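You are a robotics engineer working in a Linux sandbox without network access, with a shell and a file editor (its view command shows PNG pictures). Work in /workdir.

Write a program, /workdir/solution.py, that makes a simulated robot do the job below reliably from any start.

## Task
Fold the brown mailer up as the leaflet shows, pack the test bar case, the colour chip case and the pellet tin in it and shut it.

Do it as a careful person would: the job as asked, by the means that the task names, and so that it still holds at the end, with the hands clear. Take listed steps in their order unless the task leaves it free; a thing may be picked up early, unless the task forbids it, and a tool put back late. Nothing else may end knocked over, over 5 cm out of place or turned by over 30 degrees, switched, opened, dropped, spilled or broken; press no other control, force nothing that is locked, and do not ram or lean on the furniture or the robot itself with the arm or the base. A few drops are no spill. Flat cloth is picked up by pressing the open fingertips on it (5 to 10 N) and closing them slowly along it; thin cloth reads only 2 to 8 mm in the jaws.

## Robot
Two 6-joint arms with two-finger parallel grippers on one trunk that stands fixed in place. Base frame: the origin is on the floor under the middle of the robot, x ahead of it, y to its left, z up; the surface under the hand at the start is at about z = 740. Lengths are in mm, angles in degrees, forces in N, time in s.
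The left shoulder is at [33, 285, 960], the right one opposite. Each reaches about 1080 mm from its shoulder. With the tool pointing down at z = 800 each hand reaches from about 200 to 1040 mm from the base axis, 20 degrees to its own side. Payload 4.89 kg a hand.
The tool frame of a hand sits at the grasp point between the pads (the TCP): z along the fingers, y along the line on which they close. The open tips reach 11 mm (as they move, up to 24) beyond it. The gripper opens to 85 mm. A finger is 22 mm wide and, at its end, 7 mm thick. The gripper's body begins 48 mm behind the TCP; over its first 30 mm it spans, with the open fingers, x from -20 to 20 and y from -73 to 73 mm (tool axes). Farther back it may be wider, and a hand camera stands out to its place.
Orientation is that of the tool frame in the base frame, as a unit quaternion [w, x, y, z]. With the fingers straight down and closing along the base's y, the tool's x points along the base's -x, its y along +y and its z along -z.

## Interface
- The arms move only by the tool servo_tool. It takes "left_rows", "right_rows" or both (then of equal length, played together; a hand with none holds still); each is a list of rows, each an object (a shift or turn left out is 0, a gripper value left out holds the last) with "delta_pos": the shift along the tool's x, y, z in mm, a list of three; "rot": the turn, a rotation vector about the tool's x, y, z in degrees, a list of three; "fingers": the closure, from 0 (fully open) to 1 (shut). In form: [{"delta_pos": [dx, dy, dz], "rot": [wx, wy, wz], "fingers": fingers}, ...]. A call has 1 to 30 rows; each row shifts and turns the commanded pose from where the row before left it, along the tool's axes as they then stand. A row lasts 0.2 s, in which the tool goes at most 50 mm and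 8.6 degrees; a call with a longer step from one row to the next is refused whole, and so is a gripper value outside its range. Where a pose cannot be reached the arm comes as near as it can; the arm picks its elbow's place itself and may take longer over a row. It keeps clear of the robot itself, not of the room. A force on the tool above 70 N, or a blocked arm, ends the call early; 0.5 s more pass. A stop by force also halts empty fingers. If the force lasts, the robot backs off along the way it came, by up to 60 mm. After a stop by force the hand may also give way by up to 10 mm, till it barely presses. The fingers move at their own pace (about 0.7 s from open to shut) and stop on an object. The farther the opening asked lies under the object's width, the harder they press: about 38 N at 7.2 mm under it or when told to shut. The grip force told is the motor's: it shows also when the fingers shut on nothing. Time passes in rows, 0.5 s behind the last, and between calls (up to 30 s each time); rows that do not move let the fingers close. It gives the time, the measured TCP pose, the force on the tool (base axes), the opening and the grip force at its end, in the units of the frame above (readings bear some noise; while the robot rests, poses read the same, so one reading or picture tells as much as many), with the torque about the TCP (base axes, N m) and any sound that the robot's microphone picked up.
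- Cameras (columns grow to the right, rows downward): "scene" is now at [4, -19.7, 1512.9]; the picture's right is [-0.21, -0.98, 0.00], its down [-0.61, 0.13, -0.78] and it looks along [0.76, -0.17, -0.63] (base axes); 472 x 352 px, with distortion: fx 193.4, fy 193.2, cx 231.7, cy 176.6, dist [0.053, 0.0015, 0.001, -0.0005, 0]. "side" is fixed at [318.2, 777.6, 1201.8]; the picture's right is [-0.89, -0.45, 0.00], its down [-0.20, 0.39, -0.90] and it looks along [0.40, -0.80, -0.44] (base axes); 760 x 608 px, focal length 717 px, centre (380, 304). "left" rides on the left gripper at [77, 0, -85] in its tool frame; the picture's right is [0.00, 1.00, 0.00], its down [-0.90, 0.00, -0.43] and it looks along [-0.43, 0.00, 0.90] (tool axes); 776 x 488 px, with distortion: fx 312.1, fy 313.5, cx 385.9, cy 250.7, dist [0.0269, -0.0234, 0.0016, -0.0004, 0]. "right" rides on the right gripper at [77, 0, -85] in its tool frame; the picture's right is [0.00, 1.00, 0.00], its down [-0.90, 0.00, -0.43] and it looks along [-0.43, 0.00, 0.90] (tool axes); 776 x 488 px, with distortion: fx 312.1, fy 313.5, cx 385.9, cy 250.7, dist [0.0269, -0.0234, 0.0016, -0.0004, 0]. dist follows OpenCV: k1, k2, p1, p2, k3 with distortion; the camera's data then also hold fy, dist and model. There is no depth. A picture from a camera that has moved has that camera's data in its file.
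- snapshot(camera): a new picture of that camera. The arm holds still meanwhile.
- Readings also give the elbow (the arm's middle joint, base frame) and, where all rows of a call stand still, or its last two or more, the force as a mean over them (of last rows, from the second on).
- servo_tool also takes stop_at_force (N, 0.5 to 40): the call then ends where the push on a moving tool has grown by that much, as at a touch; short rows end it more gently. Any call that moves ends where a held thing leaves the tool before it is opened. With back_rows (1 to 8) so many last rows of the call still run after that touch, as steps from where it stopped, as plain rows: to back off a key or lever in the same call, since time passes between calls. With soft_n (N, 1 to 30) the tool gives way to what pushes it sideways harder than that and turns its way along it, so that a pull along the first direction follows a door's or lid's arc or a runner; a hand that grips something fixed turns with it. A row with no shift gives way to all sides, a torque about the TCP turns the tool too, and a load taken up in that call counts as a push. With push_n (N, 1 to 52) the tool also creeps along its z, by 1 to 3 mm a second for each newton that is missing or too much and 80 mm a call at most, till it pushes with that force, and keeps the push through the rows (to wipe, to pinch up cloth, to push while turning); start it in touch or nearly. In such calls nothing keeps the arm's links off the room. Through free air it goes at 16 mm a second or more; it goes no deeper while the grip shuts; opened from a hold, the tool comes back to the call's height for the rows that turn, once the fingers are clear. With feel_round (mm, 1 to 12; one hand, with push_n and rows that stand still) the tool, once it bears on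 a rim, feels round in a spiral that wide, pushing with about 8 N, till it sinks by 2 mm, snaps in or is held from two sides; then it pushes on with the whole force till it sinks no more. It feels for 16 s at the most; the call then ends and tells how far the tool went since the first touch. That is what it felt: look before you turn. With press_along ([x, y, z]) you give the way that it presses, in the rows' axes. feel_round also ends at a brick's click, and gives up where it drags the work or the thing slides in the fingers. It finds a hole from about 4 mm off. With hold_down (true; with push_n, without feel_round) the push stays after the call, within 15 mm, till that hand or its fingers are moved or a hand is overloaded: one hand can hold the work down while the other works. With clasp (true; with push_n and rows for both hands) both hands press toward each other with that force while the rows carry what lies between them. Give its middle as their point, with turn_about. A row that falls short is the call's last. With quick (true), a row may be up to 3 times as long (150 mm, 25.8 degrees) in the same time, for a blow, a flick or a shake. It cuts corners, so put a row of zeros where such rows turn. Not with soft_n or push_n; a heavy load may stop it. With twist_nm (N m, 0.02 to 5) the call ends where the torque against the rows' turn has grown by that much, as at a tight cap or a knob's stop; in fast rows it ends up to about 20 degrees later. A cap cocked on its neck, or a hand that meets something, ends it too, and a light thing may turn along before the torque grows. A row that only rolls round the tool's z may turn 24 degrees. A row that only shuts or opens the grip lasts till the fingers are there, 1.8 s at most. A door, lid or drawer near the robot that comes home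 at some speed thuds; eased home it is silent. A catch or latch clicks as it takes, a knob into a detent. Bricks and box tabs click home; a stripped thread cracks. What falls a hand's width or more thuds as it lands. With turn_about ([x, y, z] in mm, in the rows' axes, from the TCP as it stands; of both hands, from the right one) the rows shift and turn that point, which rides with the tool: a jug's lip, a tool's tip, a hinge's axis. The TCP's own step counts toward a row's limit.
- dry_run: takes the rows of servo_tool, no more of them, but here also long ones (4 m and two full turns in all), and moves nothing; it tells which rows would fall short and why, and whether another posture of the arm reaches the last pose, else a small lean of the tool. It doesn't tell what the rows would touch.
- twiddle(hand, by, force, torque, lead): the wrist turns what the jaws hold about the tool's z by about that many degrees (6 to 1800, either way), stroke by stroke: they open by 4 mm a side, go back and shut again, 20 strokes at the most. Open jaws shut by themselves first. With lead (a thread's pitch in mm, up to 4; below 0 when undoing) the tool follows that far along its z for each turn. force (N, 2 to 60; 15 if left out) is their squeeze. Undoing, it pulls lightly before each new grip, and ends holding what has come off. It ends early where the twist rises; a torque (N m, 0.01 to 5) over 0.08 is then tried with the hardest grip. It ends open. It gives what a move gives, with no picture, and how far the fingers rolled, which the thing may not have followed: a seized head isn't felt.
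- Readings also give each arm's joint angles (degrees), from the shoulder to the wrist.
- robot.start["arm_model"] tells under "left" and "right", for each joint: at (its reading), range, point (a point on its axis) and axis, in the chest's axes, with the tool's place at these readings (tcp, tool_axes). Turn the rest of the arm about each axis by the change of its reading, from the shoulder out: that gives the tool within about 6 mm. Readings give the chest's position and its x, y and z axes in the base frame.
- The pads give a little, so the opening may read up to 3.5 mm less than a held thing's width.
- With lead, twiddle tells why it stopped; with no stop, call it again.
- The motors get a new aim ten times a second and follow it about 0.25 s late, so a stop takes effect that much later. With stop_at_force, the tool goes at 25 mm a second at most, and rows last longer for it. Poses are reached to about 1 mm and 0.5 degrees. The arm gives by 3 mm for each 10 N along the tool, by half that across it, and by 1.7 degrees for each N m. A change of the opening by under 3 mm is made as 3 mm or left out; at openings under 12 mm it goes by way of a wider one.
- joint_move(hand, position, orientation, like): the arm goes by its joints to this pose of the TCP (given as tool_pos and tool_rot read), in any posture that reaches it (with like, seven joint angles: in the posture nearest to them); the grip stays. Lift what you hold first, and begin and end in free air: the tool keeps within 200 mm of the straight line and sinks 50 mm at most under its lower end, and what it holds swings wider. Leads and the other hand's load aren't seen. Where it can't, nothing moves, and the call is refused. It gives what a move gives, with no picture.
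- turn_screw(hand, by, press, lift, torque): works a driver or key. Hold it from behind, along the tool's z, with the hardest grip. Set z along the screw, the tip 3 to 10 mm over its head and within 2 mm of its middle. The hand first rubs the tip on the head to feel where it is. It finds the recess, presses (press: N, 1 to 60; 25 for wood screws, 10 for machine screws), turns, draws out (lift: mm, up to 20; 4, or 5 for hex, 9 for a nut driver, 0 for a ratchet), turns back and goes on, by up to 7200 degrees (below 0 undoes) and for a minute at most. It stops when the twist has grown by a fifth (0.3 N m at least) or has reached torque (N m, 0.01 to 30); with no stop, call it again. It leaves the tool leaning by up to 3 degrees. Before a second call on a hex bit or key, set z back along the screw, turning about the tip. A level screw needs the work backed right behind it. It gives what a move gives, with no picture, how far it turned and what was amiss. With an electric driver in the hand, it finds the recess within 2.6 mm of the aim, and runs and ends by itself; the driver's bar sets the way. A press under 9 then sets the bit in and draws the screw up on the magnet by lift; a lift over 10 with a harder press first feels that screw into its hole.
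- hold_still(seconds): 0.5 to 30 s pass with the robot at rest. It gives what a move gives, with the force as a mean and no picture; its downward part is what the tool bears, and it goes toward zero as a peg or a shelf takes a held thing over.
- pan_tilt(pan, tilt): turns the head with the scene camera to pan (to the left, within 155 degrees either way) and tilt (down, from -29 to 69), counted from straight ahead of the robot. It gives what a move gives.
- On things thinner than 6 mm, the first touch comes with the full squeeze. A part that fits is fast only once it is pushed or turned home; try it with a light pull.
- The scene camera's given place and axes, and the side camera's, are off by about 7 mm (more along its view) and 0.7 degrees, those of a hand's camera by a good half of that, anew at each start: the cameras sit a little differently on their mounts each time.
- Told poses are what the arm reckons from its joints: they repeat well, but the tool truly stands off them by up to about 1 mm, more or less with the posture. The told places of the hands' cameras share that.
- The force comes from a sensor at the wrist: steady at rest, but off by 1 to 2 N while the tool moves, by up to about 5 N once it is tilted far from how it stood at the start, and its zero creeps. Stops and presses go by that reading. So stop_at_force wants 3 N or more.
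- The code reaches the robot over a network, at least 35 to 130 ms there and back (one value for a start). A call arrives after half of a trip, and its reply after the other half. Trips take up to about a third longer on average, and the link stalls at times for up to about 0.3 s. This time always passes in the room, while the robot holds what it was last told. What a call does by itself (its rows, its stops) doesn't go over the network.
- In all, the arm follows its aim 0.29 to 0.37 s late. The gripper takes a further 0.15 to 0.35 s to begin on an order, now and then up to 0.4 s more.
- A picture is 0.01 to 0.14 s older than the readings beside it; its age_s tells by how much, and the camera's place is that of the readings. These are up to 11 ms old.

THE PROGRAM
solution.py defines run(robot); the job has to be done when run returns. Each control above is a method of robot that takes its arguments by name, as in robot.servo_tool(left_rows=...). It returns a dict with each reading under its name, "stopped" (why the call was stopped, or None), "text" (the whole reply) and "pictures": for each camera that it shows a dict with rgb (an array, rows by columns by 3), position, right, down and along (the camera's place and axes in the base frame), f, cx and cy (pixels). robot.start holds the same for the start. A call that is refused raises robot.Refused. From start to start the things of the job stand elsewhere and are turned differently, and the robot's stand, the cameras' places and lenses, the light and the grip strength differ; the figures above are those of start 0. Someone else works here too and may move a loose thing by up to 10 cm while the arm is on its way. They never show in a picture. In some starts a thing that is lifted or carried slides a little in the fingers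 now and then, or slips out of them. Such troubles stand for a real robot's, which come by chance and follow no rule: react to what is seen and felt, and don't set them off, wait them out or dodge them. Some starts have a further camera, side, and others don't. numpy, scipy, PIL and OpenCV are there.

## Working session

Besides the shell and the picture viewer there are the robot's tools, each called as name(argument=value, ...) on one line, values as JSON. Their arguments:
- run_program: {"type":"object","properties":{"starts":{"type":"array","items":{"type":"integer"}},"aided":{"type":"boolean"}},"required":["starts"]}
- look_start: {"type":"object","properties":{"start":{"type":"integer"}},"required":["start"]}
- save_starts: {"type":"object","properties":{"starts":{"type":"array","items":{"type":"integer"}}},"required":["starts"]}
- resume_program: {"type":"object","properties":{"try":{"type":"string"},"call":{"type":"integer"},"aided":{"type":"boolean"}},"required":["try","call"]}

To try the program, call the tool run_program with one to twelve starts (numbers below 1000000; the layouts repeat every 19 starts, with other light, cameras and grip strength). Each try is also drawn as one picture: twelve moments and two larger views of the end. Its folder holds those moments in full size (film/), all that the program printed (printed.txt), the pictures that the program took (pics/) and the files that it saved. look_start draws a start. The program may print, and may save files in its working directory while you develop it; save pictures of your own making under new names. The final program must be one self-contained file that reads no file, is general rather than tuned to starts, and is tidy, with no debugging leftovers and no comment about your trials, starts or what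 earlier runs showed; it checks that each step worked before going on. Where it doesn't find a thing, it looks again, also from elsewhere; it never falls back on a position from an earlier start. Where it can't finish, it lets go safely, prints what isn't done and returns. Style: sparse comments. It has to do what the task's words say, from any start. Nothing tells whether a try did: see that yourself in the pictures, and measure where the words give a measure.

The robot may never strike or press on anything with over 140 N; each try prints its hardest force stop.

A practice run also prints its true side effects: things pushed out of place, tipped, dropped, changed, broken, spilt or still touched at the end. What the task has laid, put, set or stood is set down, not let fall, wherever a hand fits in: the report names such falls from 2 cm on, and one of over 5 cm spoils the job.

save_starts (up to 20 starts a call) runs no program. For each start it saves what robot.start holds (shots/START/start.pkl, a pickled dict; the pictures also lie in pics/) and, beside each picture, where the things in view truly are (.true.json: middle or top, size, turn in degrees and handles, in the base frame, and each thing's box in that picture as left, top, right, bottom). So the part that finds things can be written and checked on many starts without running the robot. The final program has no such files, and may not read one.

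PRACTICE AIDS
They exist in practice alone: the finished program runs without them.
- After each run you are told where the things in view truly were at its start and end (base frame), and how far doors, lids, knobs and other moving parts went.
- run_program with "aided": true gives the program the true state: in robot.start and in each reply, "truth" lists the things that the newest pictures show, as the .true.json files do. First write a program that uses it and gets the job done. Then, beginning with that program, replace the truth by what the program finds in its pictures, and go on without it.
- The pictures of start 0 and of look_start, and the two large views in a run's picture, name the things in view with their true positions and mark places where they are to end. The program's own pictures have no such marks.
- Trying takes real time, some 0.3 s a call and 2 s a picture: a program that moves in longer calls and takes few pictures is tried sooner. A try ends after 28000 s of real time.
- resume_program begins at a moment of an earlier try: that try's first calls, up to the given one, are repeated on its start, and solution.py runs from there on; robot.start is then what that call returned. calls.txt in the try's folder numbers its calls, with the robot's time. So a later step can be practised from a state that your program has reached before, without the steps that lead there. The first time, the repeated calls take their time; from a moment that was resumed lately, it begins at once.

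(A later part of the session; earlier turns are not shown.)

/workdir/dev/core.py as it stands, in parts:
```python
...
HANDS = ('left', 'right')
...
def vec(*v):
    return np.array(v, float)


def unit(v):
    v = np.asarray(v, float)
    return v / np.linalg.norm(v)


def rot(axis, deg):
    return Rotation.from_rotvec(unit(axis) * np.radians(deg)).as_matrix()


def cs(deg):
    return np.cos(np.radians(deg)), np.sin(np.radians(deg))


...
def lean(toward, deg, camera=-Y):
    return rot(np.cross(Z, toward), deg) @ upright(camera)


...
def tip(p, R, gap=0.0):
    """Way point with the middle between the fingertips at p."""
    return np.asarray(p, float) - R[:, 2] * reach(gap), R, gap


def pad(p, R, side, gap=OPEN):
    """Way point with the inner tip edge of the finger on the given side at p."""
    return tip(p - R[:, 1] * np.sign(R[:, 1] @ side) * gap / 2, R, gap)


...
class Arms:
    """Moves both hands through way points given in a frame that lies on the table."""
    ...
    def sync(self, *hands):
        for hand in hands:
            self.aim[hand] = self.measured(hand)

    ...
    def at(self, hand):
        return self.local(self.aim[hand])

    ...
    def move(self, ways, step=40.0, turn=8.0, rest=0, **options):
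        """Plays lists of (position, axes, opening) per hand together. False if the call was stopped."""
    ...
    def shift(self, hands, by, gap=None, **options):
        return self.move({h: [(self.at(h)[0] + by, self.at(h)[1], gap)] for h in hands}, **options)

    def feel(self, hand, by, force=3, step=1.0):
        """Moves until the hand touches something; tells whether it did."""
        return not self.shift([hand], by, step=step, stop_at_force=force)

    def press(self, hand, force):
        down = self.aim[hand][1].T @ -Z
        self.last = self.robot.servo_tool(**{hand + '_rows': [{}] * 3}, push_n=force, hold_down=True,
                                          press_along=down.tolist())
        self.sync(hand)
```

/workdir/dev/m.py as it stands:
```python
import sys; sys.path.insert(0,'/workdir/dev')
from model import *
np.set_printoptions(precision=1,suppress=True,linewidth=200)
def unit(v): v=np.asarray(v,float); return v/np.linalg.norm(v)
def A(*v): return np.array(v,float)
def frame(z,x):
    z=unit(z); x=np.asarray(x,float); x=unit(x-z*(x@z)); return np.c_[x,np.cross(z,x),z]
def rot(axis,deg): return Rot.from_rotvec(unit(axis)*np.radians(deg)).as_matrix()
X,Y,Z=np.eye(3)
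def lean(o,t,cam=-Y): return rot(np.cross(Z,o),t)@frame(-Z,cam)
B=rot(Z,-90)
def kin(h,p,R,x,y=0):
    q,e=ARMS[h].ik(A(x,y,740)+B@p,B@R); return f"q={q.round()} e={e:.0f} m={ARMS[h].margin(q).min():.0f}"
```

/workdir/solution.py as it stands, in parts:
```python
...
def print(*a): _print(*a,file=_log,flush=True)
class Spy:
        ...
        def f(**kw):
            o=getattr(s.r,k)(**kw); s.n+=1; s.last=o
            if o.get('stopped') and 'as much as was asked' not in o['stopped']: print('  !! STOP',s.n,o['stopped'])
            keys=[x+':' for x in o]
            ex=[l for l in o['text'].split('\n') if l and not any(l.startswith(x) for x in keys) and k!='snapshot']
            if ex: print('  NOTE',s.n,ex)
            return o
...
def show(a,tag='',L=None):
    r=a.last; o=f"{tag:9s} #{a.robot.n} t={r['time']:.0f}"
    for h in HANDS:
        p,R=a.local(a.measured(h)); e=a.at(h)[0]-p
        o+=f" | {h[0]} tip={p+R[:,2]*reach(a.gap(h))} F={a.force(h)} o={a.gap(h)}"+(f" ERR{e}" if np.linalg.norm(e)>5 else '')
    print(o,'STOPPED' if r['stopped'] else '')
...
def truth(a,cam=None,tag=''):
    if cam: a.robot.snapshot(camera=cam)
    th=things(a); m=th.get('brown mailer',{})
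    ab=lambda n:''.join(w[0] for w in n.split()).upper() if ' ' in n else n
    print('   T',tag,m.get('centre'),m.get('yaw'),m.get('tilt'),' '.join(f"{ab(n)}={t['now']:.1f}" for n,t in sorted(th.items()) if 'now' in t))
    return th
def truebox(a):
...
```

run_program(starts=[3], aided=true)

```text
start 3: the program ran to its end; ended at 59 s after 23 calls; force stops 0; side effects: none; picture: runs/014_start3/film.png
truly, at the start (base frame, mm): brown mailer middle [554.0, -22.0, 741.0], turned -89.0 degrees; test bar case middle [461.0, 320.0, 749.0], turned 12.0 degrees; brown mailer inside top [558.0, -22.0, 743.0], turned -89.0 degrees; colour chip case middle [763.0, 309.0, 748.0], turned -124.0 degrees; pellet tin middle [725.0, -374.0, 749.0], turned 35.0 degrees; brown mailer right inner wall middle [557.0, -221.0, 741.0], turned to 0.0 degrees (shut 90.0, open 0.0); brown mailer right wall top middle [557.0, -187.0, 741.0], turned to 0.0 degrees (shut 90.0, open 0.0); brown mailer right back ear middle [643.0, -140.0, 741.0], turned to 0.0 degrees (shut 90.0, open 0.0); brown mailer right outer wall middle [556.0, -152.0, 741.0], turned to -0.0 degrees (shut 90.0, open 0.0); brown mailer right lid wing middle [731.0, -129.0, 741.0], turned to 0.0 degrees (shut 90.0, open 0.0); brown mailer right front ear middle [470.0, -143.0, 741.0], turned to -0.0 degrees (shut 90.0, open 0.0); brown mailer left inner wall middle [551.0, 177.0, 741.0], turned to 0.0 degrees (shut 90.0, open 0.0); brown mailer back wall middle [642.0, -20.0, 741.0], turned to -0.0 degrees (shut 90.0, open 0.0); brown mailer left wall top middle [552.0, 143.0, 741.0], turned to 0.0 degrees (shut 90.0, open 0.0); brown mailer lid middle [729.0, -19.0, 741.0], turned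 to -0.0 degrees (shut 90.0, open 0.0); brown mailer front wall middle [467.0, -23.0, 741.0], turned to 0.0 degrees (shut 90.0, open 0.0)
truly, at the end (base frame, mm): brown mailer middle [557.0, -21.0, 741.0], turned -87.0 degrees; test bar case middle [461.0, 320.0, 749.0], turned 12.0 degrees; brown mailer inside top [561.0, -21.0, 743.0], turned -87.0 degrees; colour chip case middle [763.0, 309.0, 748.0], turned -124.0 degrees; pellet tin middle [725.0, -374.0, 749.0], turned 35.0 degrees; brown mailer front wall middle [469.0, -26.0, 742.0], turned to 0.2 degrees (shut 90.0, open 0.0); brown mailer left outer wall middle [549.0, 108.0, 742.0], turned to 0.5 degrees (shut 90.0, open 0.0); brown mailer left front ear middle [463.0, 94.0, 742.0], turned to 0.1 degrees (shut 90.0, open 0.0); brown mailer back wall middle [645.0, -16.0, 742.0], turned to 0.1 degrees (shut 90.0, open 0.0); brown mailer left wall top middle [547.0, 143.0, 742.0], turned to -0.0 degrees (shut 90.0, open 0.0); brown mailer left back ear middle [636.0, 103.0, 742.0], turned to 0.0 degrees (shut 90.0, open 0.0); brown mailer left inner wall middle [545.0, 177.0, 742.0], turned to -0.0 degrees (shut 90.0, open 0.0); brown mailer right outer wall middle [564.0, -151.0, 742.0], turned to 0.1 degrees (shut 90.0, open 0.0); brown mailer right front ear middle [477.0, -146.0, 742.0], turned to 0.0 degrees (shut 90.0, open 0.0); brown mailer right back ear middle [650.0, -136.0, 742.0], turned to -0.0 degrees (shut 90.0, open 0.0); brown mailer lid middle [731.0, -12.0, 742.0], turned to 0.0 degrees (shut 90.0, open 0.0)
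truly, parts that move: brown mailer right inner wall turns from 90 (shut) to 0 (open) degrees: 0 at the start, 0 to 0 on the way, 0 at the end; brown mailer right wall top turns from 90 (shut) to 0 (open) degrees: 0 at the start, 0 to 0 on the way, 0 at the end; brown mailer right back ear turns from 90 (shut) to 0 (open) degrees: 0 at the start, 0 to 0 on the way, -0 at the end; brown mailer right outer wall turns from 90 (shut) to 0 (open) degrees: -0 at the start, -0 to 0.2 on the way, 0.1 at the end; brown mailer right lid wing turns from 90 (shut) to 0 (open) degrees: 0 at the start, 0 to 0.1 on the way, 0.1 at the end; brown mailer right front ear turns from 90 (shut) to 0 (open) degrees: -0 at the start, -0 to -0 on the way, 0 at the end; brown mailer left inner wall turns from 90 (shut) to 0 (open) degrees: 0 at the start, 0 to 0 on the way, -0 at the end; brown mailer back wall turns from 90 (shut) to 0 (open) degrees: -0 at the start, -0 to 5.6 on the way, 0.1 at the end
```

```bash
cd /workdir && ./L
```

```text
/workdir/runs/014_start3
   frame [554. -22. 740.] -89.0
   T  [554.0, -22.0, 741.0] -89.0 0 BW=-0.0 FW=0.0 LIW=0.0 LWT=0.0 lid=-0.0 RBE=0.0 RFE=-0.0 RIW=0.0 RLW=0.0 ROW=-0.0 RWT=0.0
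above     #1 t=3 | l tip=[-40.4  -5.1  59.5] F=[-1.5 -0.2 -0.9] o=0.0 | r tip=[ 47.3 249.5  65.6] F=[ 0.2 -0.3  0.7] o=85.3 
press     #4 t=7 | l tip=[-40.1  -4.8   7.9] F=[-4.3 -2.8 21.8] o=0.0 | r tip=[ 48.1 250.3  12.9] F=[ 0.  -0.5  0.8] o=85.3 
1.4133773104416072
edge      #6 t=12 | l tip=[-40.   -4.4   7.8] F=[-8.1 -3.5 41.5] o=0.0 | r tip=[ 39.  251.    7.6] F=[6.1 1.5 1. ] o=85.3 
   T  [555.0, -22.0, 741.0] -89.0 0 BW=0.0 FW=0.0 LBE=0.0 LFE=0.0 LIW=-0.0 LLW=0.0 LOW=0.0 LWT=-0.0 lid=-0.0 RLW=-0.0 TF=-0.0
lift      #7 t=14 | l tip=[-40.   -4.2   7.8] F=[-8.2 -2.9 41.5] o=0.0 | r tip=[ 38.9 250.5  23. ] F=[3.9 1.  0.8] o=85.3 
   T  [555.0, -22.0, 741.0] -88.0 0 BW=2.2 FW=0.0 LBE=0.0 LFE=0.0 LIW=-0.0 LLW=0.0 LOW=0.0 LWT=-0.0 lid=0.8 RLW=-0.0 TF=-0.8
lift      #8 t=17 | l tip=[-40.   -4.2   7.8] F=[-8.1 -2.7 41.5] o=0.0 | r tip=[ 42.8 249.6  43.5] F=[2.3 0.4 1.6] o=85.3 
   T  [556.0, -22.0, 741.0] -88.0 0 BW=3.8 FW=0.0 LBE=0.0 LFE=0.0 LIW=-0.0 LOW=0.0 LWT=-0.0 lid=2.6 RLW=-0.0 ROW=0.0 TF=-0.8
lift      #9 t=20 | l tip=[-40.1  -3.8   8. ] F=[-8.1 -2.2 41.5] o=0.0 | r tip=[ 49.8 248.1  63.3] F=[1.9 0.2 2.7] o=85.3 
   T  [556.0, -22.0, 741.0] -88.0 0 BW=5.6 FW=0.0 LBE=0.0 LFE=0.0 LIW=-0.0 LOW=0.0 LWT=-0.0 lid=3.9 RLW=-0.0 ROW=0.0 TF=-0.5
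lift      #10 t=23 | l tip=[-40.3  -3.8   8. ] F=[-8.1 -1.7 39.3] o=0.0 | r tip=[ 37.5 248.8  63.5] F=[-3.2 -1.4  3.1] o=85.3 
   T  [557.0, -21.0, 741.0] -87.0 0 BW=0.1 FW=0.2 LBE=0.0 LFE=0.1 LIW=-0.0 LOW=0.7 LWT=-0.0 lid=-0.0 RLW=0.1 ROW=0.2 TF=-0.4
   T  [557.0, -21.0, 741.0] -87.0 0 BW=0.1 FW=0.2 LBE=0.0 LFE=0.1 LIW=-0.0 LOW=0.7 LWT=-0.0 lid=-0.0 RLW=0.1 ROW=0.2 TF=-0.4
arc30     #12 t=26 | l tip=[-40.2  -3.8   8. ] F=[-7.7 -1.1 38.8] o=0.0 | r tip=[ 39.  215.8 134.7] F=[-3.  -1.7  3.3] o=85.3 
   T  [557.0, -21.0, 741.0] -87.0 0 BW=0.1 FW=0.2 LBE=0.0 LFE=0.1 LIW=-0.0 LOW=0.6 LWT=-0.0 lid=-0.0 RLW=0.1 ROW=0.2 TF=-0.4
arc60     #13 t=29 | l tip=[-40.1  -3.8   8. ] F=[-7.5 -1.1 38.9] o=0.0 | r tip=[ 40.2 141.7 197.4] F=[-3.3 -1.7  3.1] o=85.3 
   T  [557.0, -21.0, 741.0] -87.0 0 BW=0.1 FW=0.2 LBE=0.0 LFE=0.1 LIW=-0.0 LOW=0.6 LWT=-0.0 lid=-0.0 RBE=-0.0 RFE=0.0 ROW=0.2
arc90     #14 t=33 | l tip=[-40.1  -3.8   8. ] F=[-7.3 -0.9 38.8] o=0.0 | r tip=[ 39.5  42.8 216.3] F=[-3.2 -1.4  3.3] o=85.3 
   T  [557.0, -21.0, 741.0] -87.0 0 BW=0.1 FW=0.2 LBE=0.0 LFE=0.1 LIW=-0.0 LOW=0.6 LWT=-0.0 lid=-0.0 RBE=-0.0 RFE=0.0 ROW=0.2
arc105    #15 t=35 | l tip=[-40.   -3.8   8. ] F=[-7.1 -0.9 38.8] o=0.0 | r tip=[ 39.3  -7.6 206. ] F=[-3.1 -1.7  3.5] o=85.3 
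   T  [557.0, -21.0, 741.0] -87.0 0 BW=0.1 FW=0.2 LBE=0.0 LFE=0.1 LIW=-0.0 LOW=0.6 LWT=-0.0 lid=-0.0 RBE=-0.0 RFE=0.0 ROW=0.2
   T  [557.0, -21.0, 741.0] -87.0 0 BW=0.1 FW=0.2 LBE=0.0 LFE=0.1 LIW=-0.0 LOW=0.6 LWT=-0.0 lid=-0.0 RBE=-0.0 RFE=0.0 ROW=0.2
back      #17 t=40 | l tip=[-39.9  -3.8   8. ] F=[-6.9 -0.9 38.9] o=0.0 | r tip=[ 39.8 126.2 204.3] F=[-3.4 -1.4  3.4] o=85.3 
   T  [557.0, -22.0, 741.0] -87.0 0 BW=0.1 FW=0.2 LBE=0.0 LFE=0.1 LIW=-0.0 LOW=0.6 LWT=-0.0 lid=-0.0 RBE=-0.0 RFE=0.0 ROW=0.2
   T  [557.0, -21.0, 741.0] -87.0 0 BW=0.1 FW=0.2 LBE=0.0 LFE=0.1 LIW=-0.0 LOW=0.5 LWT=-0.0 lid=0.0 RBE=-0.0 RFE=0.0 ROW=0.1
   T  [557.0, -21.0, 741.0] -87.0 0 BW=0.1 FW=0.2 LBE=0.0 LFE=0.1 LIW=-0.0 LOW=0.5 LWT=-0.0 lid=0.0 RBE=-0.0 RFE=0.0 ROW=0.1
   T  [557.0, -21.0, 741.0] -87.0 0 BW=0.1 FW=0.2 LBE=0.0 LFE=0.1 LIW=-0.0 LOW=0.5 LWT=-0.0 lid=0.0 RBE=-0.0 RFE=0.0 ROW=0.1
   T  [557.0, -21.0, 741.0] -87.0 0 BW=0.1 FW=0.2 LBE=0.0 LFE=0.1 LIW=-0.0 LOW=0.5 LWT=-0.0 lid=0.0 RBE=-0.0 RFE=0.0 ROW=0.1
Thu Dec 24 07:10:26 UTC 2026
```

```bash
cd /workdir && cat > dev/e6.py <<'E'

def chain(a,lam=11):
    lam=lam*min(1,a/15)
    return vec(56.5,1.3)+63.1*vec(*cs(a))+109.4*vec(*cs(a+lam))+21*vec(*cs(a+lam*1.2)), a+lam*1.2
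def run(robot):
    a=Arms(Spy(robot)); truebox(a); truth(a)
    RL=lean(unit((-.5,-1,0)),35); R8=lean(X,6)
    a.move({'left':[tip((-40,-5,60),RL)],'right':[pad(vec(90,250,60),R8,X)]},rest=1); a.sync(*HANDS); show(a,'above')
    a.move({'left':[tip((-40,-5,14),RL)],'right':[pad(vec(90,250,6),R8,X)]})
    a.feel('left',-20*Z,4,2); a.press('left',45); show(a,'press')
    a.feel('right',-10*Z); z0=(a.at('right')[0]-pad(vec(0,0,0),R8,X)[0])[2]; print(z0)
    a.move({'right':[pad(vec(88,250,z0+.3),R8,X),pad(vec(79,250,z0+.3),R8,X)]},step=2,rest=2); show(a,'edge'); truth(a)
    def up(an,u):
        (v,z),th=chain(an)
        return pad(vec(u,v,z-1+z0),rot(X,th*.5)@R8,X)
    for lo,hi in ((1,7),(9,15),(17,27)):
        a.move({'right':[up(x,79-x*.1) for x in range(lo,hi+1,2)]},step=10,rest=2); show(a,f'lift{hi}'); truth(a)
    truth(a,'side')
    a.move({'right':[up(x,77) for x in (24,21,18,15,12,9)]+[up(7,80),up(7,92)]},step=10,rest=2); show(a,'rel'); truth(a)
    R=lean(X,55)
    a.move({'right':[pad(vec(95,248,30),R,X),pad(vec(85,248,12),R,X),pad(vec(64,248,12),R,X)]},step=15,rest=2); show(a,'under'); truth(a)
    def arc(an):
        (v,z),th=chain(an); c,s=cs(th); d=1.3+11*s
        return pad(vec(64,v+d*s,z-d*c-12),lean(X,55),X)
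    for lo,hi in ((10,30),(35,60),(65,90),(95,105)):
        a.move({'right':[arc(x) for x in range(lo,hi+1,5)]},step=15,rest=2); show(a,f'arc{hi}'); truth(a)
    truth(a,'side')
    a.move({'right':[arc(x) for x in range(100,64,-5)]},step=15,rest=2); show(a,'back'); truth(a)
    a.shift(['right'],vec(50,0,30)); a.shift(['left'],60*Z); truth(a,'side')
    for i in range(2): a.robot.hold_still(seconds=5); truth(a)
E
cat > B <<'E'
#!/bin/bash
cd /workdir/dev; cat core.py $(for f in "$@"; do echo $f.py; done) > ../solution.py; python3 -c "import ast;ast.parse(open('../solution.py').read())"
E
chmod +x B; ./B dbg e6
```

```text
(no output)
```

run_program(starts=[3], aided=true)

```text
start 3: the program ran to its end; ended at 59 s after 23 calls; force stops 0; side effects: none; picture: runs/015_start3/film.png
truly, at the start (base frame, mm): brown mailer middle [554.0, -22.0, 741.0], turned -89.0 degrees; test bar case middle [461.0, 320.0, 749.0], turned 12.0 degrees; brown mailer inside top [558.0, -22.0, 743.0], turned -89.0 degrees; colour chip case middle [763.0, 309.0, 748.0], turned -124.0 degrees; pellet tin middle [725.0, -374.0, 749.0], turned 35.0 degrees; brown mailer right inner wall middle [557.0, -221.0, 741.0], turned to 0.0 degrees (shut 90.0, open 0.0); brown mailer right wall top middle [557.0, -187.0, 741.0], turned to 0.0 degrees (shut 90.0, open 0.0); brown mailer right back ear middle [643.0, -140.0, 741.0], turned to 0.0 degrees (shut 90.0, open 0.0); brown mailer right outer wall middle [556.0, -152.0, 741.0], turned to -0.0 degrees (shut 90.0, open 0.0); brown mailer right lid wing middle [731.0, -129.0, 741.0], turned to 0.0 degrees (shut 90.0, open 0.0); brown mailer right front ear middle [470.0, -143.0, 741.0], turned to -0.0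 degrees (shut 90.0, open 0.0); brown mailer left inner wall middle [551.0, 177.0, 741.0], turned to 0.0 degrees (shut 90.0, open 0.0); brown mailer back wall middle [642.0, -20.0, 741.0], turned to -0.0 degrees (shut 90.0, open 0.0); brown mailer left wall top middle [552.0, 143.0, 741.0], turned to 0.0 degrees (shut 90.0, open 0.0); brown mailer lid middle [729.0, -19.0, 741.0], turned to -0.0 degrees (shut 90.0, open 0.0); brown mailer front wall middle [467.0, -23.0, 741.0], turned to 0.0 degrees (shut 90.0, open 0.0)
truly, at the end (base frame, mm): brown mailer middle [560.0, -19.0, 741.0], turned -84.0 degrees; test bar case middle [461.0, 320.0, 749.0], turned 12.0 degrees; brown mailer inside top [564.0, -18.0, 743.0], turned -84.0 degrees; colour chip case middle [763.0, 309.0, 748.0], turned -124.0 degrees; pellet tin middle [725.0, -374.0, 749.0], turned 35.0 degrees; brown mailer front wall middle [472.0, -28.0, 742.0], turned to 0.5 degrees (shut 90.0, open 0.0); brown mailer left outer wall middle [545.0, 110.0, 742.0], turned to 0.5 degrees (shut 90.0, open 0.0); brown mailer back wall middle [635.0, -10.0, 767.0], turned to 52.4 degrees (shut 90.0, open 0.0); brown mailer left front ear middle [460.0, 91.0, 742.0], turned to 0.1 degrees (shut 90.0, open 0.0); brown mailer left back ear middle [621.0, 109.0, 765.0], turned to 0.0 degrees (shut 90.0, open 0.0); brown mailer left wall top middle [542.0, 145.0, 742.0], turned to -0.0 degrees (shut 90.0, open 0.0); brown mailer right lid wing middle [699.0, -114.0, 836.0], turned to -0.0 degrees (shut 90.0, open 0.0); brown mailer tuck flap middle [736.0, 1.0, 902.0], turned to 0.3 degrees (shut 90.0, open 0.0); brown mailer lid middle [687.0, -5.0, 835.0], turned to 0.8 degrees (shut 90.0, open 0.0); brown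 mailer left lid wing middle [675.0, 105.0, 836.0], turned to 0.0 degrees (shut 90.0, open 0.0); brown mailer left inner wall middle [538.0, 179.0, 742.0], turned to -0.0 degrees (shut 90.0, open 0.0)
truly, parts that move: brown mailer right inner wall turns from 90 (shut) to 0 (open) degrees: 0 at the start, 0 to 0 on the way, 0 at the end; brown mailer right wall top turns from 90 (shut) to 0 (open) degrees: 0 at the start, 0 to 0 on the way, 0 at the end; brown mailer right back ear turns from 90 (shut) to 0 (open) degrees: 0 at the start, 0 to 0 on the way, -0 at the end; brown mailer right outer wall turns from 90 (shut) to 0 (open) degrees: -0 at the start, -0 to 0.3 on the way, 0.3 at the end; brown mailer right lid wing turns from 90 (shut) to 0 (open) degrees: 0 at the start, 0 to 0 on the way, -0 at the end; brown mailer right front ear turns from 90 (shut) to 0 (open) degrees: -0 at the start, -0 to -0 on the way, -0 at the end; brown mailer left inner wall turns from 90 (shut) to 0 (open) degrees: 0 at the start, 0 to 0 on the way, -0 at the end; brown mailer back wall turns from 90 (shut) to 0 (open) degrees: -0 at the start, -0 to 113.5 on the way, 52.4 at the end
```

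```bash
cd /workdir && ./L | cut -c1-170
```

```text
/workdir/runs/015_start3
   frame [554. -22. 740.] -89.0
   T  [554.0, -22.0, 741.0] -89.0 0 BW=-0.0 FW=0.0 LIW=0.0 LWT=0.0 lid=-0.0 RBE=0.0 RFE=-0.0 RIW=0.0 RLW=0.0 ROW=-0.0 RWT=0.0
above     #1 t=3 | l tip=[-40.8  -5.3  59.5] F=[-1.3  0.  -0.9] o=0.0 | r tip=[ 47.4 249.3  63.8] F=[ 0.3 -0.3  0.3] o=85.3 
press     #4 t=7 | l tip=[-39.   -4.1   8. ] F=[-4.4 -3.1 23.1] o=0.0 | r tip=[ 47.5 250.   11.1] F=[ 0.1 -0.1  0.6] o=85.3 
1.1377846237981721
edge      #6 t=12 | l tip=[-39.   -3.9   8. ] F=[-6.  -4.1 46.4] o=0.0 | r tip=[ 39.7 251.1   5.7] F=[6.2 1.7 1. ] o=85.3 
   T  [555.0, -22.0, 741.0] -89.0 0 BW=0.0 FW=0.0 LBE=0.0 LFE=0.0 LIW=-0.0 LLW=0.0 LOW=0.0 LWT=-0.0 lid=-0.0 RLW=-0.0 TF=0.0
lift7     #7 t=15 | l tip=[-39.1  -3.8   8. ] F=[-6.2 -3.7 46.5] o=0.0 | r tip=[ 38.8 246.8  40.9] F=[ 6.2  1.7 -0. ] o=85.3 
   T  [555.0, -22.0, 741.0] -89.0 0 BW=6.8 FW=0.0 LBE=0.0 LFE=0.0 LIW=-0.0 LLW=0.0 LOW=0.0 LWT=-0.0 lid=5.3 RLW=-0.0 TF=-0.1
lift15    #8 t=17 | l tip=[-39.1  -3.7   8. ] F=[-6.4 -3.4 46.4] o=0.0 | r tip=[ 38.1 233.7  79.6] F=[ 5.1  1.4 -0.8] o=85.3 
   T  [555.0, -22.0, 741.0] -88.0 0 BW=14.1 FW=0.0 LBE=0.0 LFE=0.0 LIW=-0.0 LLW=0.0 LOW=0.0 LWT=-0.0 lid=11.6 RLW=-0.0 TF=1.4
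lift27    #9 t=20 | l tip=[-39.2  -3.4   8. ] F=[-6.2 -1.9 46.4] o=0.0 | r tip=[ 37.  214.3 114.3] F=[ 4.7  1.  -0. ] o=85.3 
   T  [556.0, -21.0, 741.0] -88.0 0 BW=24.7 FW=0.0 LBE=0.0 LFE=0.0 LIW=-0.0 LLW=0.0 LOW=0.1 LWT=-0.0 lid=13.1 RLW=-0.0 TF=2.0
   T  [556.0, -21.0, 741.0] -88.0 0 BW=24.7 FW=0.0 LBE=0.0 LFE=0.0 LIW=-0.0 LLW=0.0 LOW=0.1 LWT=-0.0 lid=13.1 RLW=-0.0 TF=2.0
rel       #11 t=25 | l tip=[-39.2  -3.4   8. ] F=[-5.4 -1.5 46.4] o=0.0 | r tip=[ 49.9 246.5  40.9] F=[-0.5 -0.4  0.3] o=85.3 
   T  [556.0, -21.0, 741.0] -88.0 0 BW=4.5 FW=0.0 LBE=0.0 LFE=0.0 LIW=-0.0 LOW=0.1 LWT=-0.0 lid=-1.7 RBE=-0.0 RLW=-0.0 TF=1.1
under     #12 t=28 | l tip=[-39.9  -3.9   8.1] F=[-8.3 -4.  45.3] o=0.0 | r tip=[ 43.8 250.4  46.3] F=[5.4 3.9 3.9] o=85.3 
   T  [557.0, -20.0, 741.0] -86.0 0 BW=4.8 FW=0.5 LBE=0.0 LFE=0.1 LIW=-0.0 LOW=0.8 LWT=-0.0 lid=-1.9 RBE=-0.0 RLW=-0.0 TF=0.8
arc30     #13 t=32 | l tip=[-40.   -3.6   8.1] F=[-9.1 -3.5 44.3] o=0.0 | r tip=[ 43.6 217.8 134.6] F=[3.7 2.7 3.1] o=85.7 
   T  [557.0, -20.0, 741.0] -86.0 0 BW=27.1 FW=0.5 LBE=0.0 LFE=0.1 LIW=-0.0 LOW=0.8 LWT=-0.0 lid=11.9 RLW=-0.0 ROW=0.3 TF=0.5
arc60     #14 t=35 | l tip=[-40.4  -2.3   8.2] F=[-10.5  -0.4  44.1] o=0.0 | r tip=[ 43.1 142.3 198. ] F=[4.  0.  1.8] o=85.7 
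   T  [559.0, -19.0, 741.0] -84.0 0 BW=62.6 FW=0.5 LBE=0.0 LFE=0.1 LIW=-0.0 LLW=0.0 LOW=0.8 LWT=-0.0 lid=10.1 RLW=-0.0 TF=0.4
arc90     #15 t=39 | l tip=[-40.5  -1.9   8.2] F=[-10.6   1.   43.9] o=0.0 | r tip=[ 40.   43.4 217.3] F=[-2.7 -0.3  3.4] o=85.3 
   T  [560.0, -19.0, 741.0] -84.0 0 BW=97.3 FW=0.5 LBE=0.0 LFE=0.1 LIW=-0.0 LLW=0.0 LOW=0.8 LWT=-0.0 lid=7.7 RLW=-0.0 TF=0.3
arc105    #16 t=41 | l tip=[-40.4  -1.9   8.2] F=[-10.2   0.9  43.9] o=0.0 | r tip=[ 39.8  -7.4 206.8] F=[-2.9 -0.5  3.5] o=85.3 
   T  [560.0, -19.0, 741.0] -84.0 0 BW=113.5 FW=0.5 LBE=0.0 LFE=0.1 LIW=-0.0 LLW=0.0 LOW=0.8 LWT=-0.0 lid=7.2 RLW=-0.0 TF=0.3
   T  [560.0, -19.0, 741.0] -84.0 0 BW=113.5 FW=0.5 LBE=0.0 LFE=0.1 LIW=-0.0 LLW=0.0 LOW=0.8 LWT=-0.0 lid=7.2 RLW=-0.0 TF=0.3
back      #18 t=46 | l tip=[-40.2  -2.    8.2] F=[-9.7  0.9 43.9] o=0.0 | r tip=[ 40.5 126.7 204.8] F=[-3.5 -1.1  3.1] o=85.3 
   T  [560.0, -19.0, 741.0] -84.0 0 BW=73.6 FW=0.5 LBE=0.0 LFE=0.1 LIW=-0.0 LLW=0.0 LOW=0.8 LWT=-0.0 lid=2.9 RLW=-0.0 TF=0.3
   T  [560.0, -19.0, 741.0] -84.0 0 BW=52.4 FW=0.5 LBE=0.0 LFE=0.1 LIW=-0.0 LLW=0.0 LOW=0.5 LWT=-0.0 lid=0.8 RLW=-0.0 TF=0.3
   T  [560.0, -19.0, 741.0] -84.0 0 BW=52.4 FW=0.5 LBE=0.0 LFE=0.1 LIW=-0.0 LLW=0.0 LOW=0.5 LWT=-0.0 lid=0.8 RLW=-0.0 TF=0.3
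   T  [560.0, -19.0, 741.0] -84.0 0 BW=52.4 FW=0.5 LBE=0.0 LFE=0.1 LIW=-0.0 LLW=0.0 LOW=0.5 LWT=-0.0 lid=0.8 RLW=-0.0 TF=0.3
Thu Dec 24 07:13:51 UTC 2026
```

```bash
cd /workdir
cat > dev/e7.py <<'E'

def run(robot):
    a=Arms(Spy(robot)); truebox(a); truth(a)
    RL=lean(unit((-1,.6,0)),25,-X); R8=lean(-Y,6,X); U=50
    a.move({'left':[tip((-60,38,60),RL)],'right':[pad(vec(U,-128,60),R8,-Y)]},rest=1); a.sync(*HANDS); show(a,'above')
    a.move({'left':[tip((-60,38,14),RL)],'right':[pad(vec(U,-128,6),R8,-Y)]})
    a.feel('left',-20*Z,4,2); a.press('left',45); show(a,'press')
    a.feel('right',-10*Z); z0=(a.at('right')[0]-pad(vec(0,0,0),R8,-Y)[0])[2]; print(z0)
    def up(an,r,R=R8,off=0):
        c,s=cs(an); return pad(vec(U,-56.5-r*c-off*s,z0+.3+r*s-off*c),R,-Y)
    a.move({'right':[up(0,69),up(0,57.5)]},step=2,rest=2); show(a,'edge'); truth(a)
    a.move({'right':[up(x,57.5) for x in range(3,37,3)]},rest=2); show(a,'lift'); truth(a)
    a.move({'right':[up(x,57.5+(36-x)*.15) for x in range(33,11,-3)]+[up(12,66),up(12,75)]},rest=2); show(a,'rel'); truth(a)
    R=lean(-Y,35,X)
    a.move({'right':[up(4,75,R),up(4,52,R)]},step=8,rest=2); show(a,'under'); truth(a)
    now=5
    for top,wait in ((45,0),(60,0),(90,0),(90,15),(120,0),(150,0),(170,0),(170,15)):
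        a.move({'right':[up(x,52,R,2) for x in range(now,top+1,5)]},rest=2); show(a,f'top{top}'); truth(a)
        if wait: a.last=a.robot.hold_still(seconds=wait); show(a,'waited')
        now=max(5,int(top*.3/5)*5)
        mid=int(top*.8/5)*5
        a.move({'right':[up(x,52,R,2) for x in range(top,mid-1,-5)]},rest=2); show(a,f'mid{mid}'); truth(a)
        a.move({'right':[up(x,52,R,2) for x in range(mid,now-1,-5)]},rest=2); show(a,'free'); truth(a)
    a.robot.hold_still(seconds=20); truth(a,'side')
E
./B dbg e7
```

```text
(no output)
```

run_program(starts=[3], aided=true)

```text
start 3: the program ran to its end; ended at 161 s after 37 calls; force stops 0; side effects: parcel is still touched; picture: runs/016_start3/film.png
truly, at the start (base frame, mm): brown mailer middle [554.0, -22.0, 741.0], turned -89.0 degrees; test bar case middle [461.0, 320.0, 749.0], turned 12.0 degrees; brown mailer inside top [558.0, -22.0, 743.0], turned -89.0 degrees; colour chip case middle [763.0, 309.0, 748.0], turned -124.0 degrees; pellet tin middle [725.0, -374.0, 749.0], turned 35.0 degrees; brown mailer right inner wall middle [557.0, -221.0, 741.0], turned to 0.0 degrees (shut 90.0, open 0.0); brown mailer right wall top middle [557.0, -187.0, 741.0], turned to 0.0 degrees (shut 90.0, open 0.0); brown mailer right back ear middle [643.0, -140.0, 741.0], turned to 0.0 degrees (shut 90.0, open 0.0); brown mailer right outer wall middle [556.0, -152.0, 741.0], turned to -0.0 degrees (shut 90.0, open 0.0); brown mailer right lid wing middle [731.0, -129.0, 741.0], turned to 0.0 degrees (shut 90.0, open 0.0); brown mailer right front ear middle [470.0, -143.0, 741.0], turned to -0.0 degrees (shut 90.0, open 0.0); brown mailer left inner wall middle [551.0, 177.0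, 741.0], turned to 0.0 degrees (shut 90.0, open 0.0); brown mailer back wall middle [642.0, -20.0, 741.0], turned to -0.0 degrees (shut 90.0, open 0.0); brown mailer left wall top middle [552.0, 143.0, 741.0], turned to 0.0 degrees (shut 90.0, open 0.0); brown mailer lid middle [729.0, -19.0, 741.0], turned to -0.0 degrees (shut 90.0, open 0.0); brown mailer front wall middle [467.0, -23.0, 741.0], turned to 0.0 degrees (shut 90.0, open 0.0)
truly, at the end (base frame, mm): brown mailer middle [558.0, -22.0, 741.0], turned -89.0 degrees; test bar case middle [461.0, 320.0, 749.0], turned 12.0 degrees; brown mailer inside top [562.0, -22.0, 743.0], turned -89.0 degrees; colour chip case middle [763.0, 309.0, 748.0], turned -124.0 degrees; pellet tin middle [725.0, -374.0, 749.0], turned 35.0 degrees; brown mailer left back ear middle [642.0, 99.0, 742.0], turned to 0.1 degrees (shut 90.0, open 0.0); brown mailer left outer wall middle [555.0, 108.0, 742.0], turned to 0.2 degrees (shut 90.0, open 0.0); brown mailer back wall middle [646.0, -21.0, 742.0], turned to 0.1 degrees (shut 90.0, open 0.0); brown mailer front wall middle [470.0, -24.0, 742.0], turned to -0.0 degrees (shut 90.0, open 0.0); brown mailer right front ear middle [473.0, -144.0, 742.0], turned to -0.0 degrees (shut 90.0, open 0.0); brown mailer left wall top middle [555.0, 142.0, 742.0], turned to -0.0 degrees (shut 90.0, open 0.0); brown mailer right outer wall middle [560.0, -152.0, 742.0], turned to 0.2 degrees (shut 90.0, open 0.0); brown mailer left inner wall middle [554.0, 177.0, 742.0], turned to -0.0 degrees (shut 90.0, open 0.0); brown mailer left front ear middle [469.0, 96.0, 742.0], turned to 0.0 degrees (shut 90.0, open 0.0); brown mailer left lid wing middle [731.0, 91.0, 742.0], turned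 to 0.0 degrees (shut 90.0, open 0.0); brown mailer right wall top middle [561.0, -187.0, 742.0], turned to -0.0 degrees (shut 90.0, open 0.0)
truly, parts that move: brown mailer right inner wall turns from 90 (shut) to 0 (open) degrees: 0 at the start, 0 to 0 on the way, 0 at the end; brown mailer right wall top turns from 90 (shut) to 0 (open) degrees: 0 at the start, 0 to 0 on the way, -0 at the end; brown mailer right back ear turns from 90 (shut) to 0 (open) degrees: 0 at the start, 0 to 0 on the way, 0 at the end; brown mailer right outer wall turns from 90 (shut) to 0 (open) degrees: -0 at the start, -0 to 0.3 on the way, 0.2 at the end; brown mailer right lid wing turns from 90 (shut) to 0 (open) degrees: 0 at the start, 0 to 0 on the way, 0 at the end; brown mailer right front ear turns from 90 (shut) to 0 (open) degrees: -0 at the start, -0 to -0 on the way, -0 at the end; brown mailer left inner wall turns from 90 (shut) to 0 (open) degrees: 0 at the start, 0 to 0 on the way, -0 at the end; brown mailer back wall turns from 90 (shut) to 0 (open) degrees: -0 at the start, -0 to 0.1 on the way, 0.1 at the end
```

```bash
cd /workdir && ./L | sed -E 's/ (LBE|LFE|LIW|LLW|LOW|LWT|lid|RLW|TF|RBE|RFE|ROW|RIW|RWT|BW)=[-0-9.]+//g; s/\| l tip[^|]*//' | cut -c1-170
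```

```text
/workdir/runs/016_start3
   frame [554. -22. 740.] -89.0
   T  [554.0, -22.0, 741.0] -89.0 0 FW=0.0
above     #1 t=3 | r tip=[ 50.4 -85.7  64. ] F=[ 0.6 -0.1  0.3] o=85.3 
press     #4 t=8 | r tip=[ 50.2 -86.6  11.4] F=[ 0.4 -0.2  0.1] o=85.3 
0.7377846237981949
edge      #6 t=13 | r tip=[ 50.5 -73.7   5.6] F=[ 2.8 -6.9  1.2] o=85.3 
   T  [556.0, -22.0, 741.0] -89.0 0 FW=-0.0
lift      #7 t=17 | r tip=[ 49.9 -60.5  39.2] F=[ 0.3 -0.8  0.1] o=85.3 
   T  [556.0, -22.0, 741.0] -89.0 0 FW=-0.0
rel       #8 t=20 | r tip=[ 50.  -86.6  21.1] F=[ 0.3 -0.4  0.1] o=85.3 
   T  [556.0, -22.0, 741.0] -89.0 0 FW=-0.0
under     #9 t=23 | r tip=[ 50.2 -73.5  30.3] F=[-0.  -3.2  3.6] o=85.7 
   T  [557.0, -22.0, 741.0] -89.0 0 FW=-0.0
top45     #10 t=26 | r tip=[ 49.9 -59.6  60.7] F=[-0.2 -1.4 -0.1] o=85.3 
   T  [557.0, -22.0, 741.0] -89.0 0 FW=-0.0
mid35     #11 t=28 | r tip=[ 50.1 -65.2  53.4] F=[-0.9 -0.7  0.4] o=85.3 
   T  [557.0, -22.0, 741.0] -89.0 0 FW=-0.0
free      #12 t=30 | r tip=[ 50.1 -72.8  32.1] F=[-0.6 -1.   0.7] o=85.3 
   T  [557.0, -22.0, 741.0] -89.0 0 FW=-0.0
top60     #13 t=34 | r tip=[ 50.2 -48.6  69.5] F=[-0.1 -0.8 -0.4] o=85.3 
   T  [557.0, -22.0, 741.0] -89.0 0 FW=-0.0
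mid45     #14 t=36 | r tip=[ 49.8 -59.3  61.1] F=[-0.3 -1.1  0.2] o=85.3 
   T  [557.0, -22.0, 741.0] -89.0 0 FW=-0.0
free      #15 t=38 | r tip=[ 49.8 -71.8  37.3] F=[-0.5 -1.1 -0.1] o=85.3 
   T  [557.0, -22.0, 741.0] -89.0 0 FW=-0.0
top90     #16 t=42 | r tip=[ 49.9 -23.7  77.6] F=[-0.  -1.4 -0.1] o=85.3 
   T  [557.0, -22.0, 741.0] -89.0 0 FW=-0.0
mid70     #17 t=44 | r tip=[ 49.8 -40.9  73.6] F=[-0.1 -0.9 -0.2] o=85.3 
   T  [557.0, -22.0, 741.0] -89.0 0 FW=-0.0
free      #18 t=48 | r tip=[ 49.5 -69.4  45.7] F=[-0.3 -1.6  0.3] o=85.3 
   T  [557.0, -22.0, 741.0] -89.0 0 FW=-0.0
top90     #19 t=52 | r tip=[ 49.7 -23.2  77.2] F=[-0.  -1.8 -0.2] o=85.3 
   T  [557.0, -22.0, 741.0] -89.0 0 FW=-0.0
waited    #20 t=67 | r tip=[ 49.6 -23.3  77.2] F=[ 0.1 -1.8 -0.2] o=85.3 
mid70     #21 t=69 | r tip=[ 49.4 -40.5  73.6] F=[-0.4 -1.2 -0.1] o=85.3 
   T  [557.0, -22.0, 741.0] -89.0 0 FW=-0.0
free      #22 t=73 | r tip=[ 49.6 -68.8  45.8] F=[-0.  -1.6  0.3] o=85.3 
   T  [557.0, -22.0, 741.0] -89.0 0 FW=-0.0
top120    #23 t=78 | r tip=[50.   3.1 71.2] F=[-0.5 -1.6  0.1] o=85.3 
   T  [557.0, -22.0, 741.0] -89.0 0 FW=-0.0
mid95     #24 t=80 | r tip=[ 49.7 -18.7  77.5] F=[-0.2 -1.  -0.1] o=85.3 
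   T  [557.0, -22.0, 741.0] -89.0 0 FW=-0.0
free      #25 t=84 | r tip=[ 50.1 -64.9  53.3] F=[-0.3 -0.8  0.3] o=85.3 
   T  [557.0, -22.0, 741.0] -89.0 0 FW=-0.0
top150    #26 t=90 | r tip=[49.5 22.6 53.3] F=[-0.2 -1.4  0.6] o=85.3 
   T  [557.0, -22.0, 741.0] -89.0 0 FW=-0.0
mid120    #27 t=92 | r tip=[49.8  3.  71.7] F=[-0.6 -1.1  0.2] o=85.3 
   T  [557.0, -22.0, 741.0] -89.0 0 FW=-0.0
free      #28 t=97 | r tip=[ 50.1 -59.3  60.7] F=[-0.  -1.   0.2] o=85.3 
   T  [557.0, -22.0, 741.0] -89.0 0 FW=-0.0
top170    #29 t=103 | r tip=[49.5 29.9 36.5] F=[-0.5 -1.6  0.3] o=85.3 
   T  [558.0, -22.0, 741.0] -89.0 0 FW=-0.0
mid135    #30 t=106 | r tip=[49.9 14.5 64. ] F=[-0.2 -1.1 -0.2] o=85.3 
   T  [558.0, -22.0, 741.0] -89.0 0 FW=-0.0
free      #31 t=111 | r tip=[ 50.1 -55.9  64. ] F=[-0.5 -1.1  0.6] o=85.3 
   T  [558.0, -22.0, 741.0] -89.0 0 FW=-0.0
top170    #32 t=117 | r tip=[49.6 29.8 36.6] F=[ 0.  -1.2  0.3] o=85.3 
   T  [558.0, -22.0, 741.0] -89.0 0 FW=-0.0
waited    #33 t=132 | r tip=[49.6 29.8 36.6] F=[ 0.1 -1.3  0.3] o=85.3 
mid135    #34 t=135 | r tip=[50.  14.3 63.2] F=[ 0.1 -1.  -0.3] o=85.3 
   T  [558.0, -22.0, 741.0] -89.0 0 FW=-0.0
free      #35 t=140 | r tip=[ 49.6 -55.8  63.7] F=[-0.6 -1.3  0.4] o=85.3 
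   T  [558.0, -22.0, 741.0] -89.0 0 FW=-0.0
   T  [558.0, -22.0, 741.0] -89.0 0 FW=-0.0
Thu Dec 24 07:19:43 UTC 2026
```

```bash
cd /workdir && ./L | head -12 | cut -c1-170; cat runs/013_start0/log.txt | cut -c1-200
```

```text
/workdir/runs/016_start3
   frame [554. -22. 740.] -89.0
   T  [554.0, -22.0, 741.0] -89.0 0 BW=-0.0 FW=0.0 LIW=0.0 LWT=0.0 lid=-0.0 RBE=0.0 RFE=-0.0 RIW=0.0 RLW=0.0 ROW=-0.0 RWT=0.0
above     #1 t=3 | l tip=[-60.3  38.2  59.6] F=[-1.   0.9  0.2] o=0.0 | r tip=[ 50.4 -85.7  64. ] F=[ 0.6 -0.1  0.3] o=85.3 
press     #4 t=8 | l tip=[-60.2  37.5   6.1] F=[-1.9 -5.8 26.2] o=0.0 | r tip=[ 50.2 -86.6  11.4] F=[ 0.4 -0.2  0.1] o=85.3 
0.7377846237981949
edge      #6 t=13 | l tip=[-60.   38.9   6. ] F=[-1.9 -8.1 43.8] o=0.0 | r tip=[ 50.5 -73.7   5.6] F=[ 2.8 -6.9  1.2] o=85.3 
   T  [556.0, -22.0, 741.0] -89.0 0 BW=0.1 FW=-0.0 LBE=0.1 LFE=0.0 LIW=-0.0 LLW=0.0 LOW=0.1 LWT=-0.0 RFE=0.0 ROW=0.3 RWT=-0.0
lift      #7 t=17 | l tip=[-60.   39.2   6. ] F=[-1.7 -7.2 44. ] o=0.0 | r tip=[ 49.9 -60.5  39.2] F=[ 0.3 -0.8  0.1] o=85.3 
   T  [556.0, -22.0, 741.0] -89.0 0 BW=0.1 FW=-0.0 LBE=0.1 LFE=0.0 LIW=-0.0 LLW=0.0 LOW=0.1 LWT=-0.0 RFE=0.0 ROW=0.3 RWT=-0.0
rel       #8 t=20 | l tip=[-60.   39.3   6. ] F=[-1.6 -6.8 43.8] o=0.0 | r tip=[ 50.  -86.6  21.1] F=[ 0.3 -0.4  0.1] o=85.3 
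   T  [556.0, -22.0, 741.0] -89.0 0 BW=0.1 FW=-0.0 LBE=0.1 LFE=0.0 LIW=-0.0 LLW=-0.0 LOW=0.1 LWT=-0.0 RFE=0.0 ROW=0.3 RWT=-0.0
above      t=5.0 | l tip=[10.  22.6 62.7] F=[ 0.3 -0.5  0.6] o=76.3 | r tip=[ 24.7 -82.7  52.5] F=[-1.1  0.3  0.5] o=85.1 
touch      t=8.8 | l tip=[ 9.1 23.2 -0.3] F=[-0.5 -0.3  1.4] o=76.3 | r tip=[ 24.9 -82.8  52.6] F=[-1.2 -0.1  0.3] o=85.1 STOPPED
press      t=10.1 | l tip=[ 9.9 22.7 -2.3] F=[-1.2 -5.1 21.8] o=80.1 | r tip=[ 24.6 -83.   53.1] F=[-1.  -0.1  0.4] o=85.1 
table      t=15.5 | l tip=[10.2 22.9 -2.4] F=[-2.1 -7.3 43.7] o=80.1 | r tip=[ 25.5 -82.8  -7.1] F=[-1.4 -0.   1.5] o=85.1 STOPPED
-0.2048859675825483
edge E [  25.5 -117.     0.1] F [  0.5 -12.4   1.4] FL [-1.3 -5.3 42.9]
   T  [684.0, -95.0, 741.0] -74.0 0 
lifted E [  25.4 -115.8   10.1] F [ 0.2 -9.6 -1.2] FL [-1.2 -4.4 42.7]
   T  [685.0, -95.0, 741.0] -74.0 0 FW=9.0
released E [  24.6 -121.4    4.8] F [-0.2  0.3  0. ] FL [-1.2 -4.5 42.9]
   T  [685.0, -95.0, 741.0] -74.0 0 FW=0.9
   T  [685.0, -95.0, 741.0] -74.0 0 FW=0.9
edge E [  24.6 -116.4    0.1] F [-1.8 -9.6  0. ] FL [-0.6 -4.4 42.9]
   T  [685.0, -95.0, 741.0] -74.0 0 FW=0.9
lifted E [  24.9 -113.7   16.4] F [ 0.1 -7.5 -2.3] FL [-0.9 -4.1 42.8]
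   T  [685.0, -95.0, 741.0] -74.0 0 FW=15.9
released E [  24.4 -121.1    4.2] F [-0.6  0.2  0.3] FL [-0.9 -4.2 43. ]
   T  [685.0, -95.0, 741.0] -74.0 0 FW=2.6
   T  [685.0, -95.0, 741.0] -74.0 0 FW=2.6
edge E [  25.1 -115.9    0.2] F [ 0.5 -8.  -0.4] FL [-0.9 -3.7 42.7]
   T  [685.0, -95.0, 741.0] -74.0 0 FW=2.7
lifted E [  25.  -111.3   22.3] F [ 1.3 -4.1 -3.4] FL [-0.9 -3.6 42.8]
   T  [685.0, -95.0, 741.0] -74.0 0 FW=23.2
released E [  25.3 -122.     5.1] F [-0.2  0.2 -0. ] FL [-0.8 -3.5 42.8]
   T  [685.0, -95.0, 741.0] -74.0 0 FW=8.4
   T  [685.0, -95.0, 741.0] -74.0 0 FW=8.4
73.77068090438843
```

```bash
cd /workdir && cat > dev/e8.py <<'E'

def chain(a,lam=7):
    return vec(56.5,1.3)+63.1*vec(*cs(a))+109.4*vec(*cs(a+lam))+21*vec(*cs(a+lam)), a+lam
def run(robot):
    a=Arms(Spy(robot)); a.robot.snapshot(camera='side'); truebox(a); truth(a)
    RL=lean(-X,25); R=lean(X,45)
    def arc(an,u=66):
        (v,z),th=chain(an); c,s=cs(th); d=1.3+11*abs(s)+3*abs(c)
        return tip(vec(u,v+d*s,z-d*c-(12 if an<90 else 12*max(0,(120-an)/30))),R)
    a.move({'left':[tip((-150,-60,150),RL),tip((-205,0,60),RL),tip((-205,0,14),RL)],'right':[arc(30,140),arc(30)]},rest=1); a.sync(*HANDS); show(a,'above')
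    a.feel('left',-20*Z,4,2); a.press('left',30); show(a,'press')
    now=30
    for top,wait in ((110,0),(110,20),(130,0),(150,0),(165,0),(165,20)):
        a.move({'right':[arc(x) for x in range(now,top+1,5)]},rest=2); show(a,f'top{top}'); truth(a)
        if wait: a.last=a.robot.hold_still(seconds=wait); show(a,'waited'); truth(a)
        now=int(top*.35/5)*5
        a.move({'right':[arc(x) for x in range(top,now-1,-5)]},rest=4); show(a,'free'); truth(a)
    a.robot.hold_still(seconds=20); truth(a,'side')
E
./B dbg e8; tail -3 runs/015_start3/calls.txt
```

```text
21 48.0 s snapshot
22 53.6 s hold_still
23 59.3 s hold_still
```

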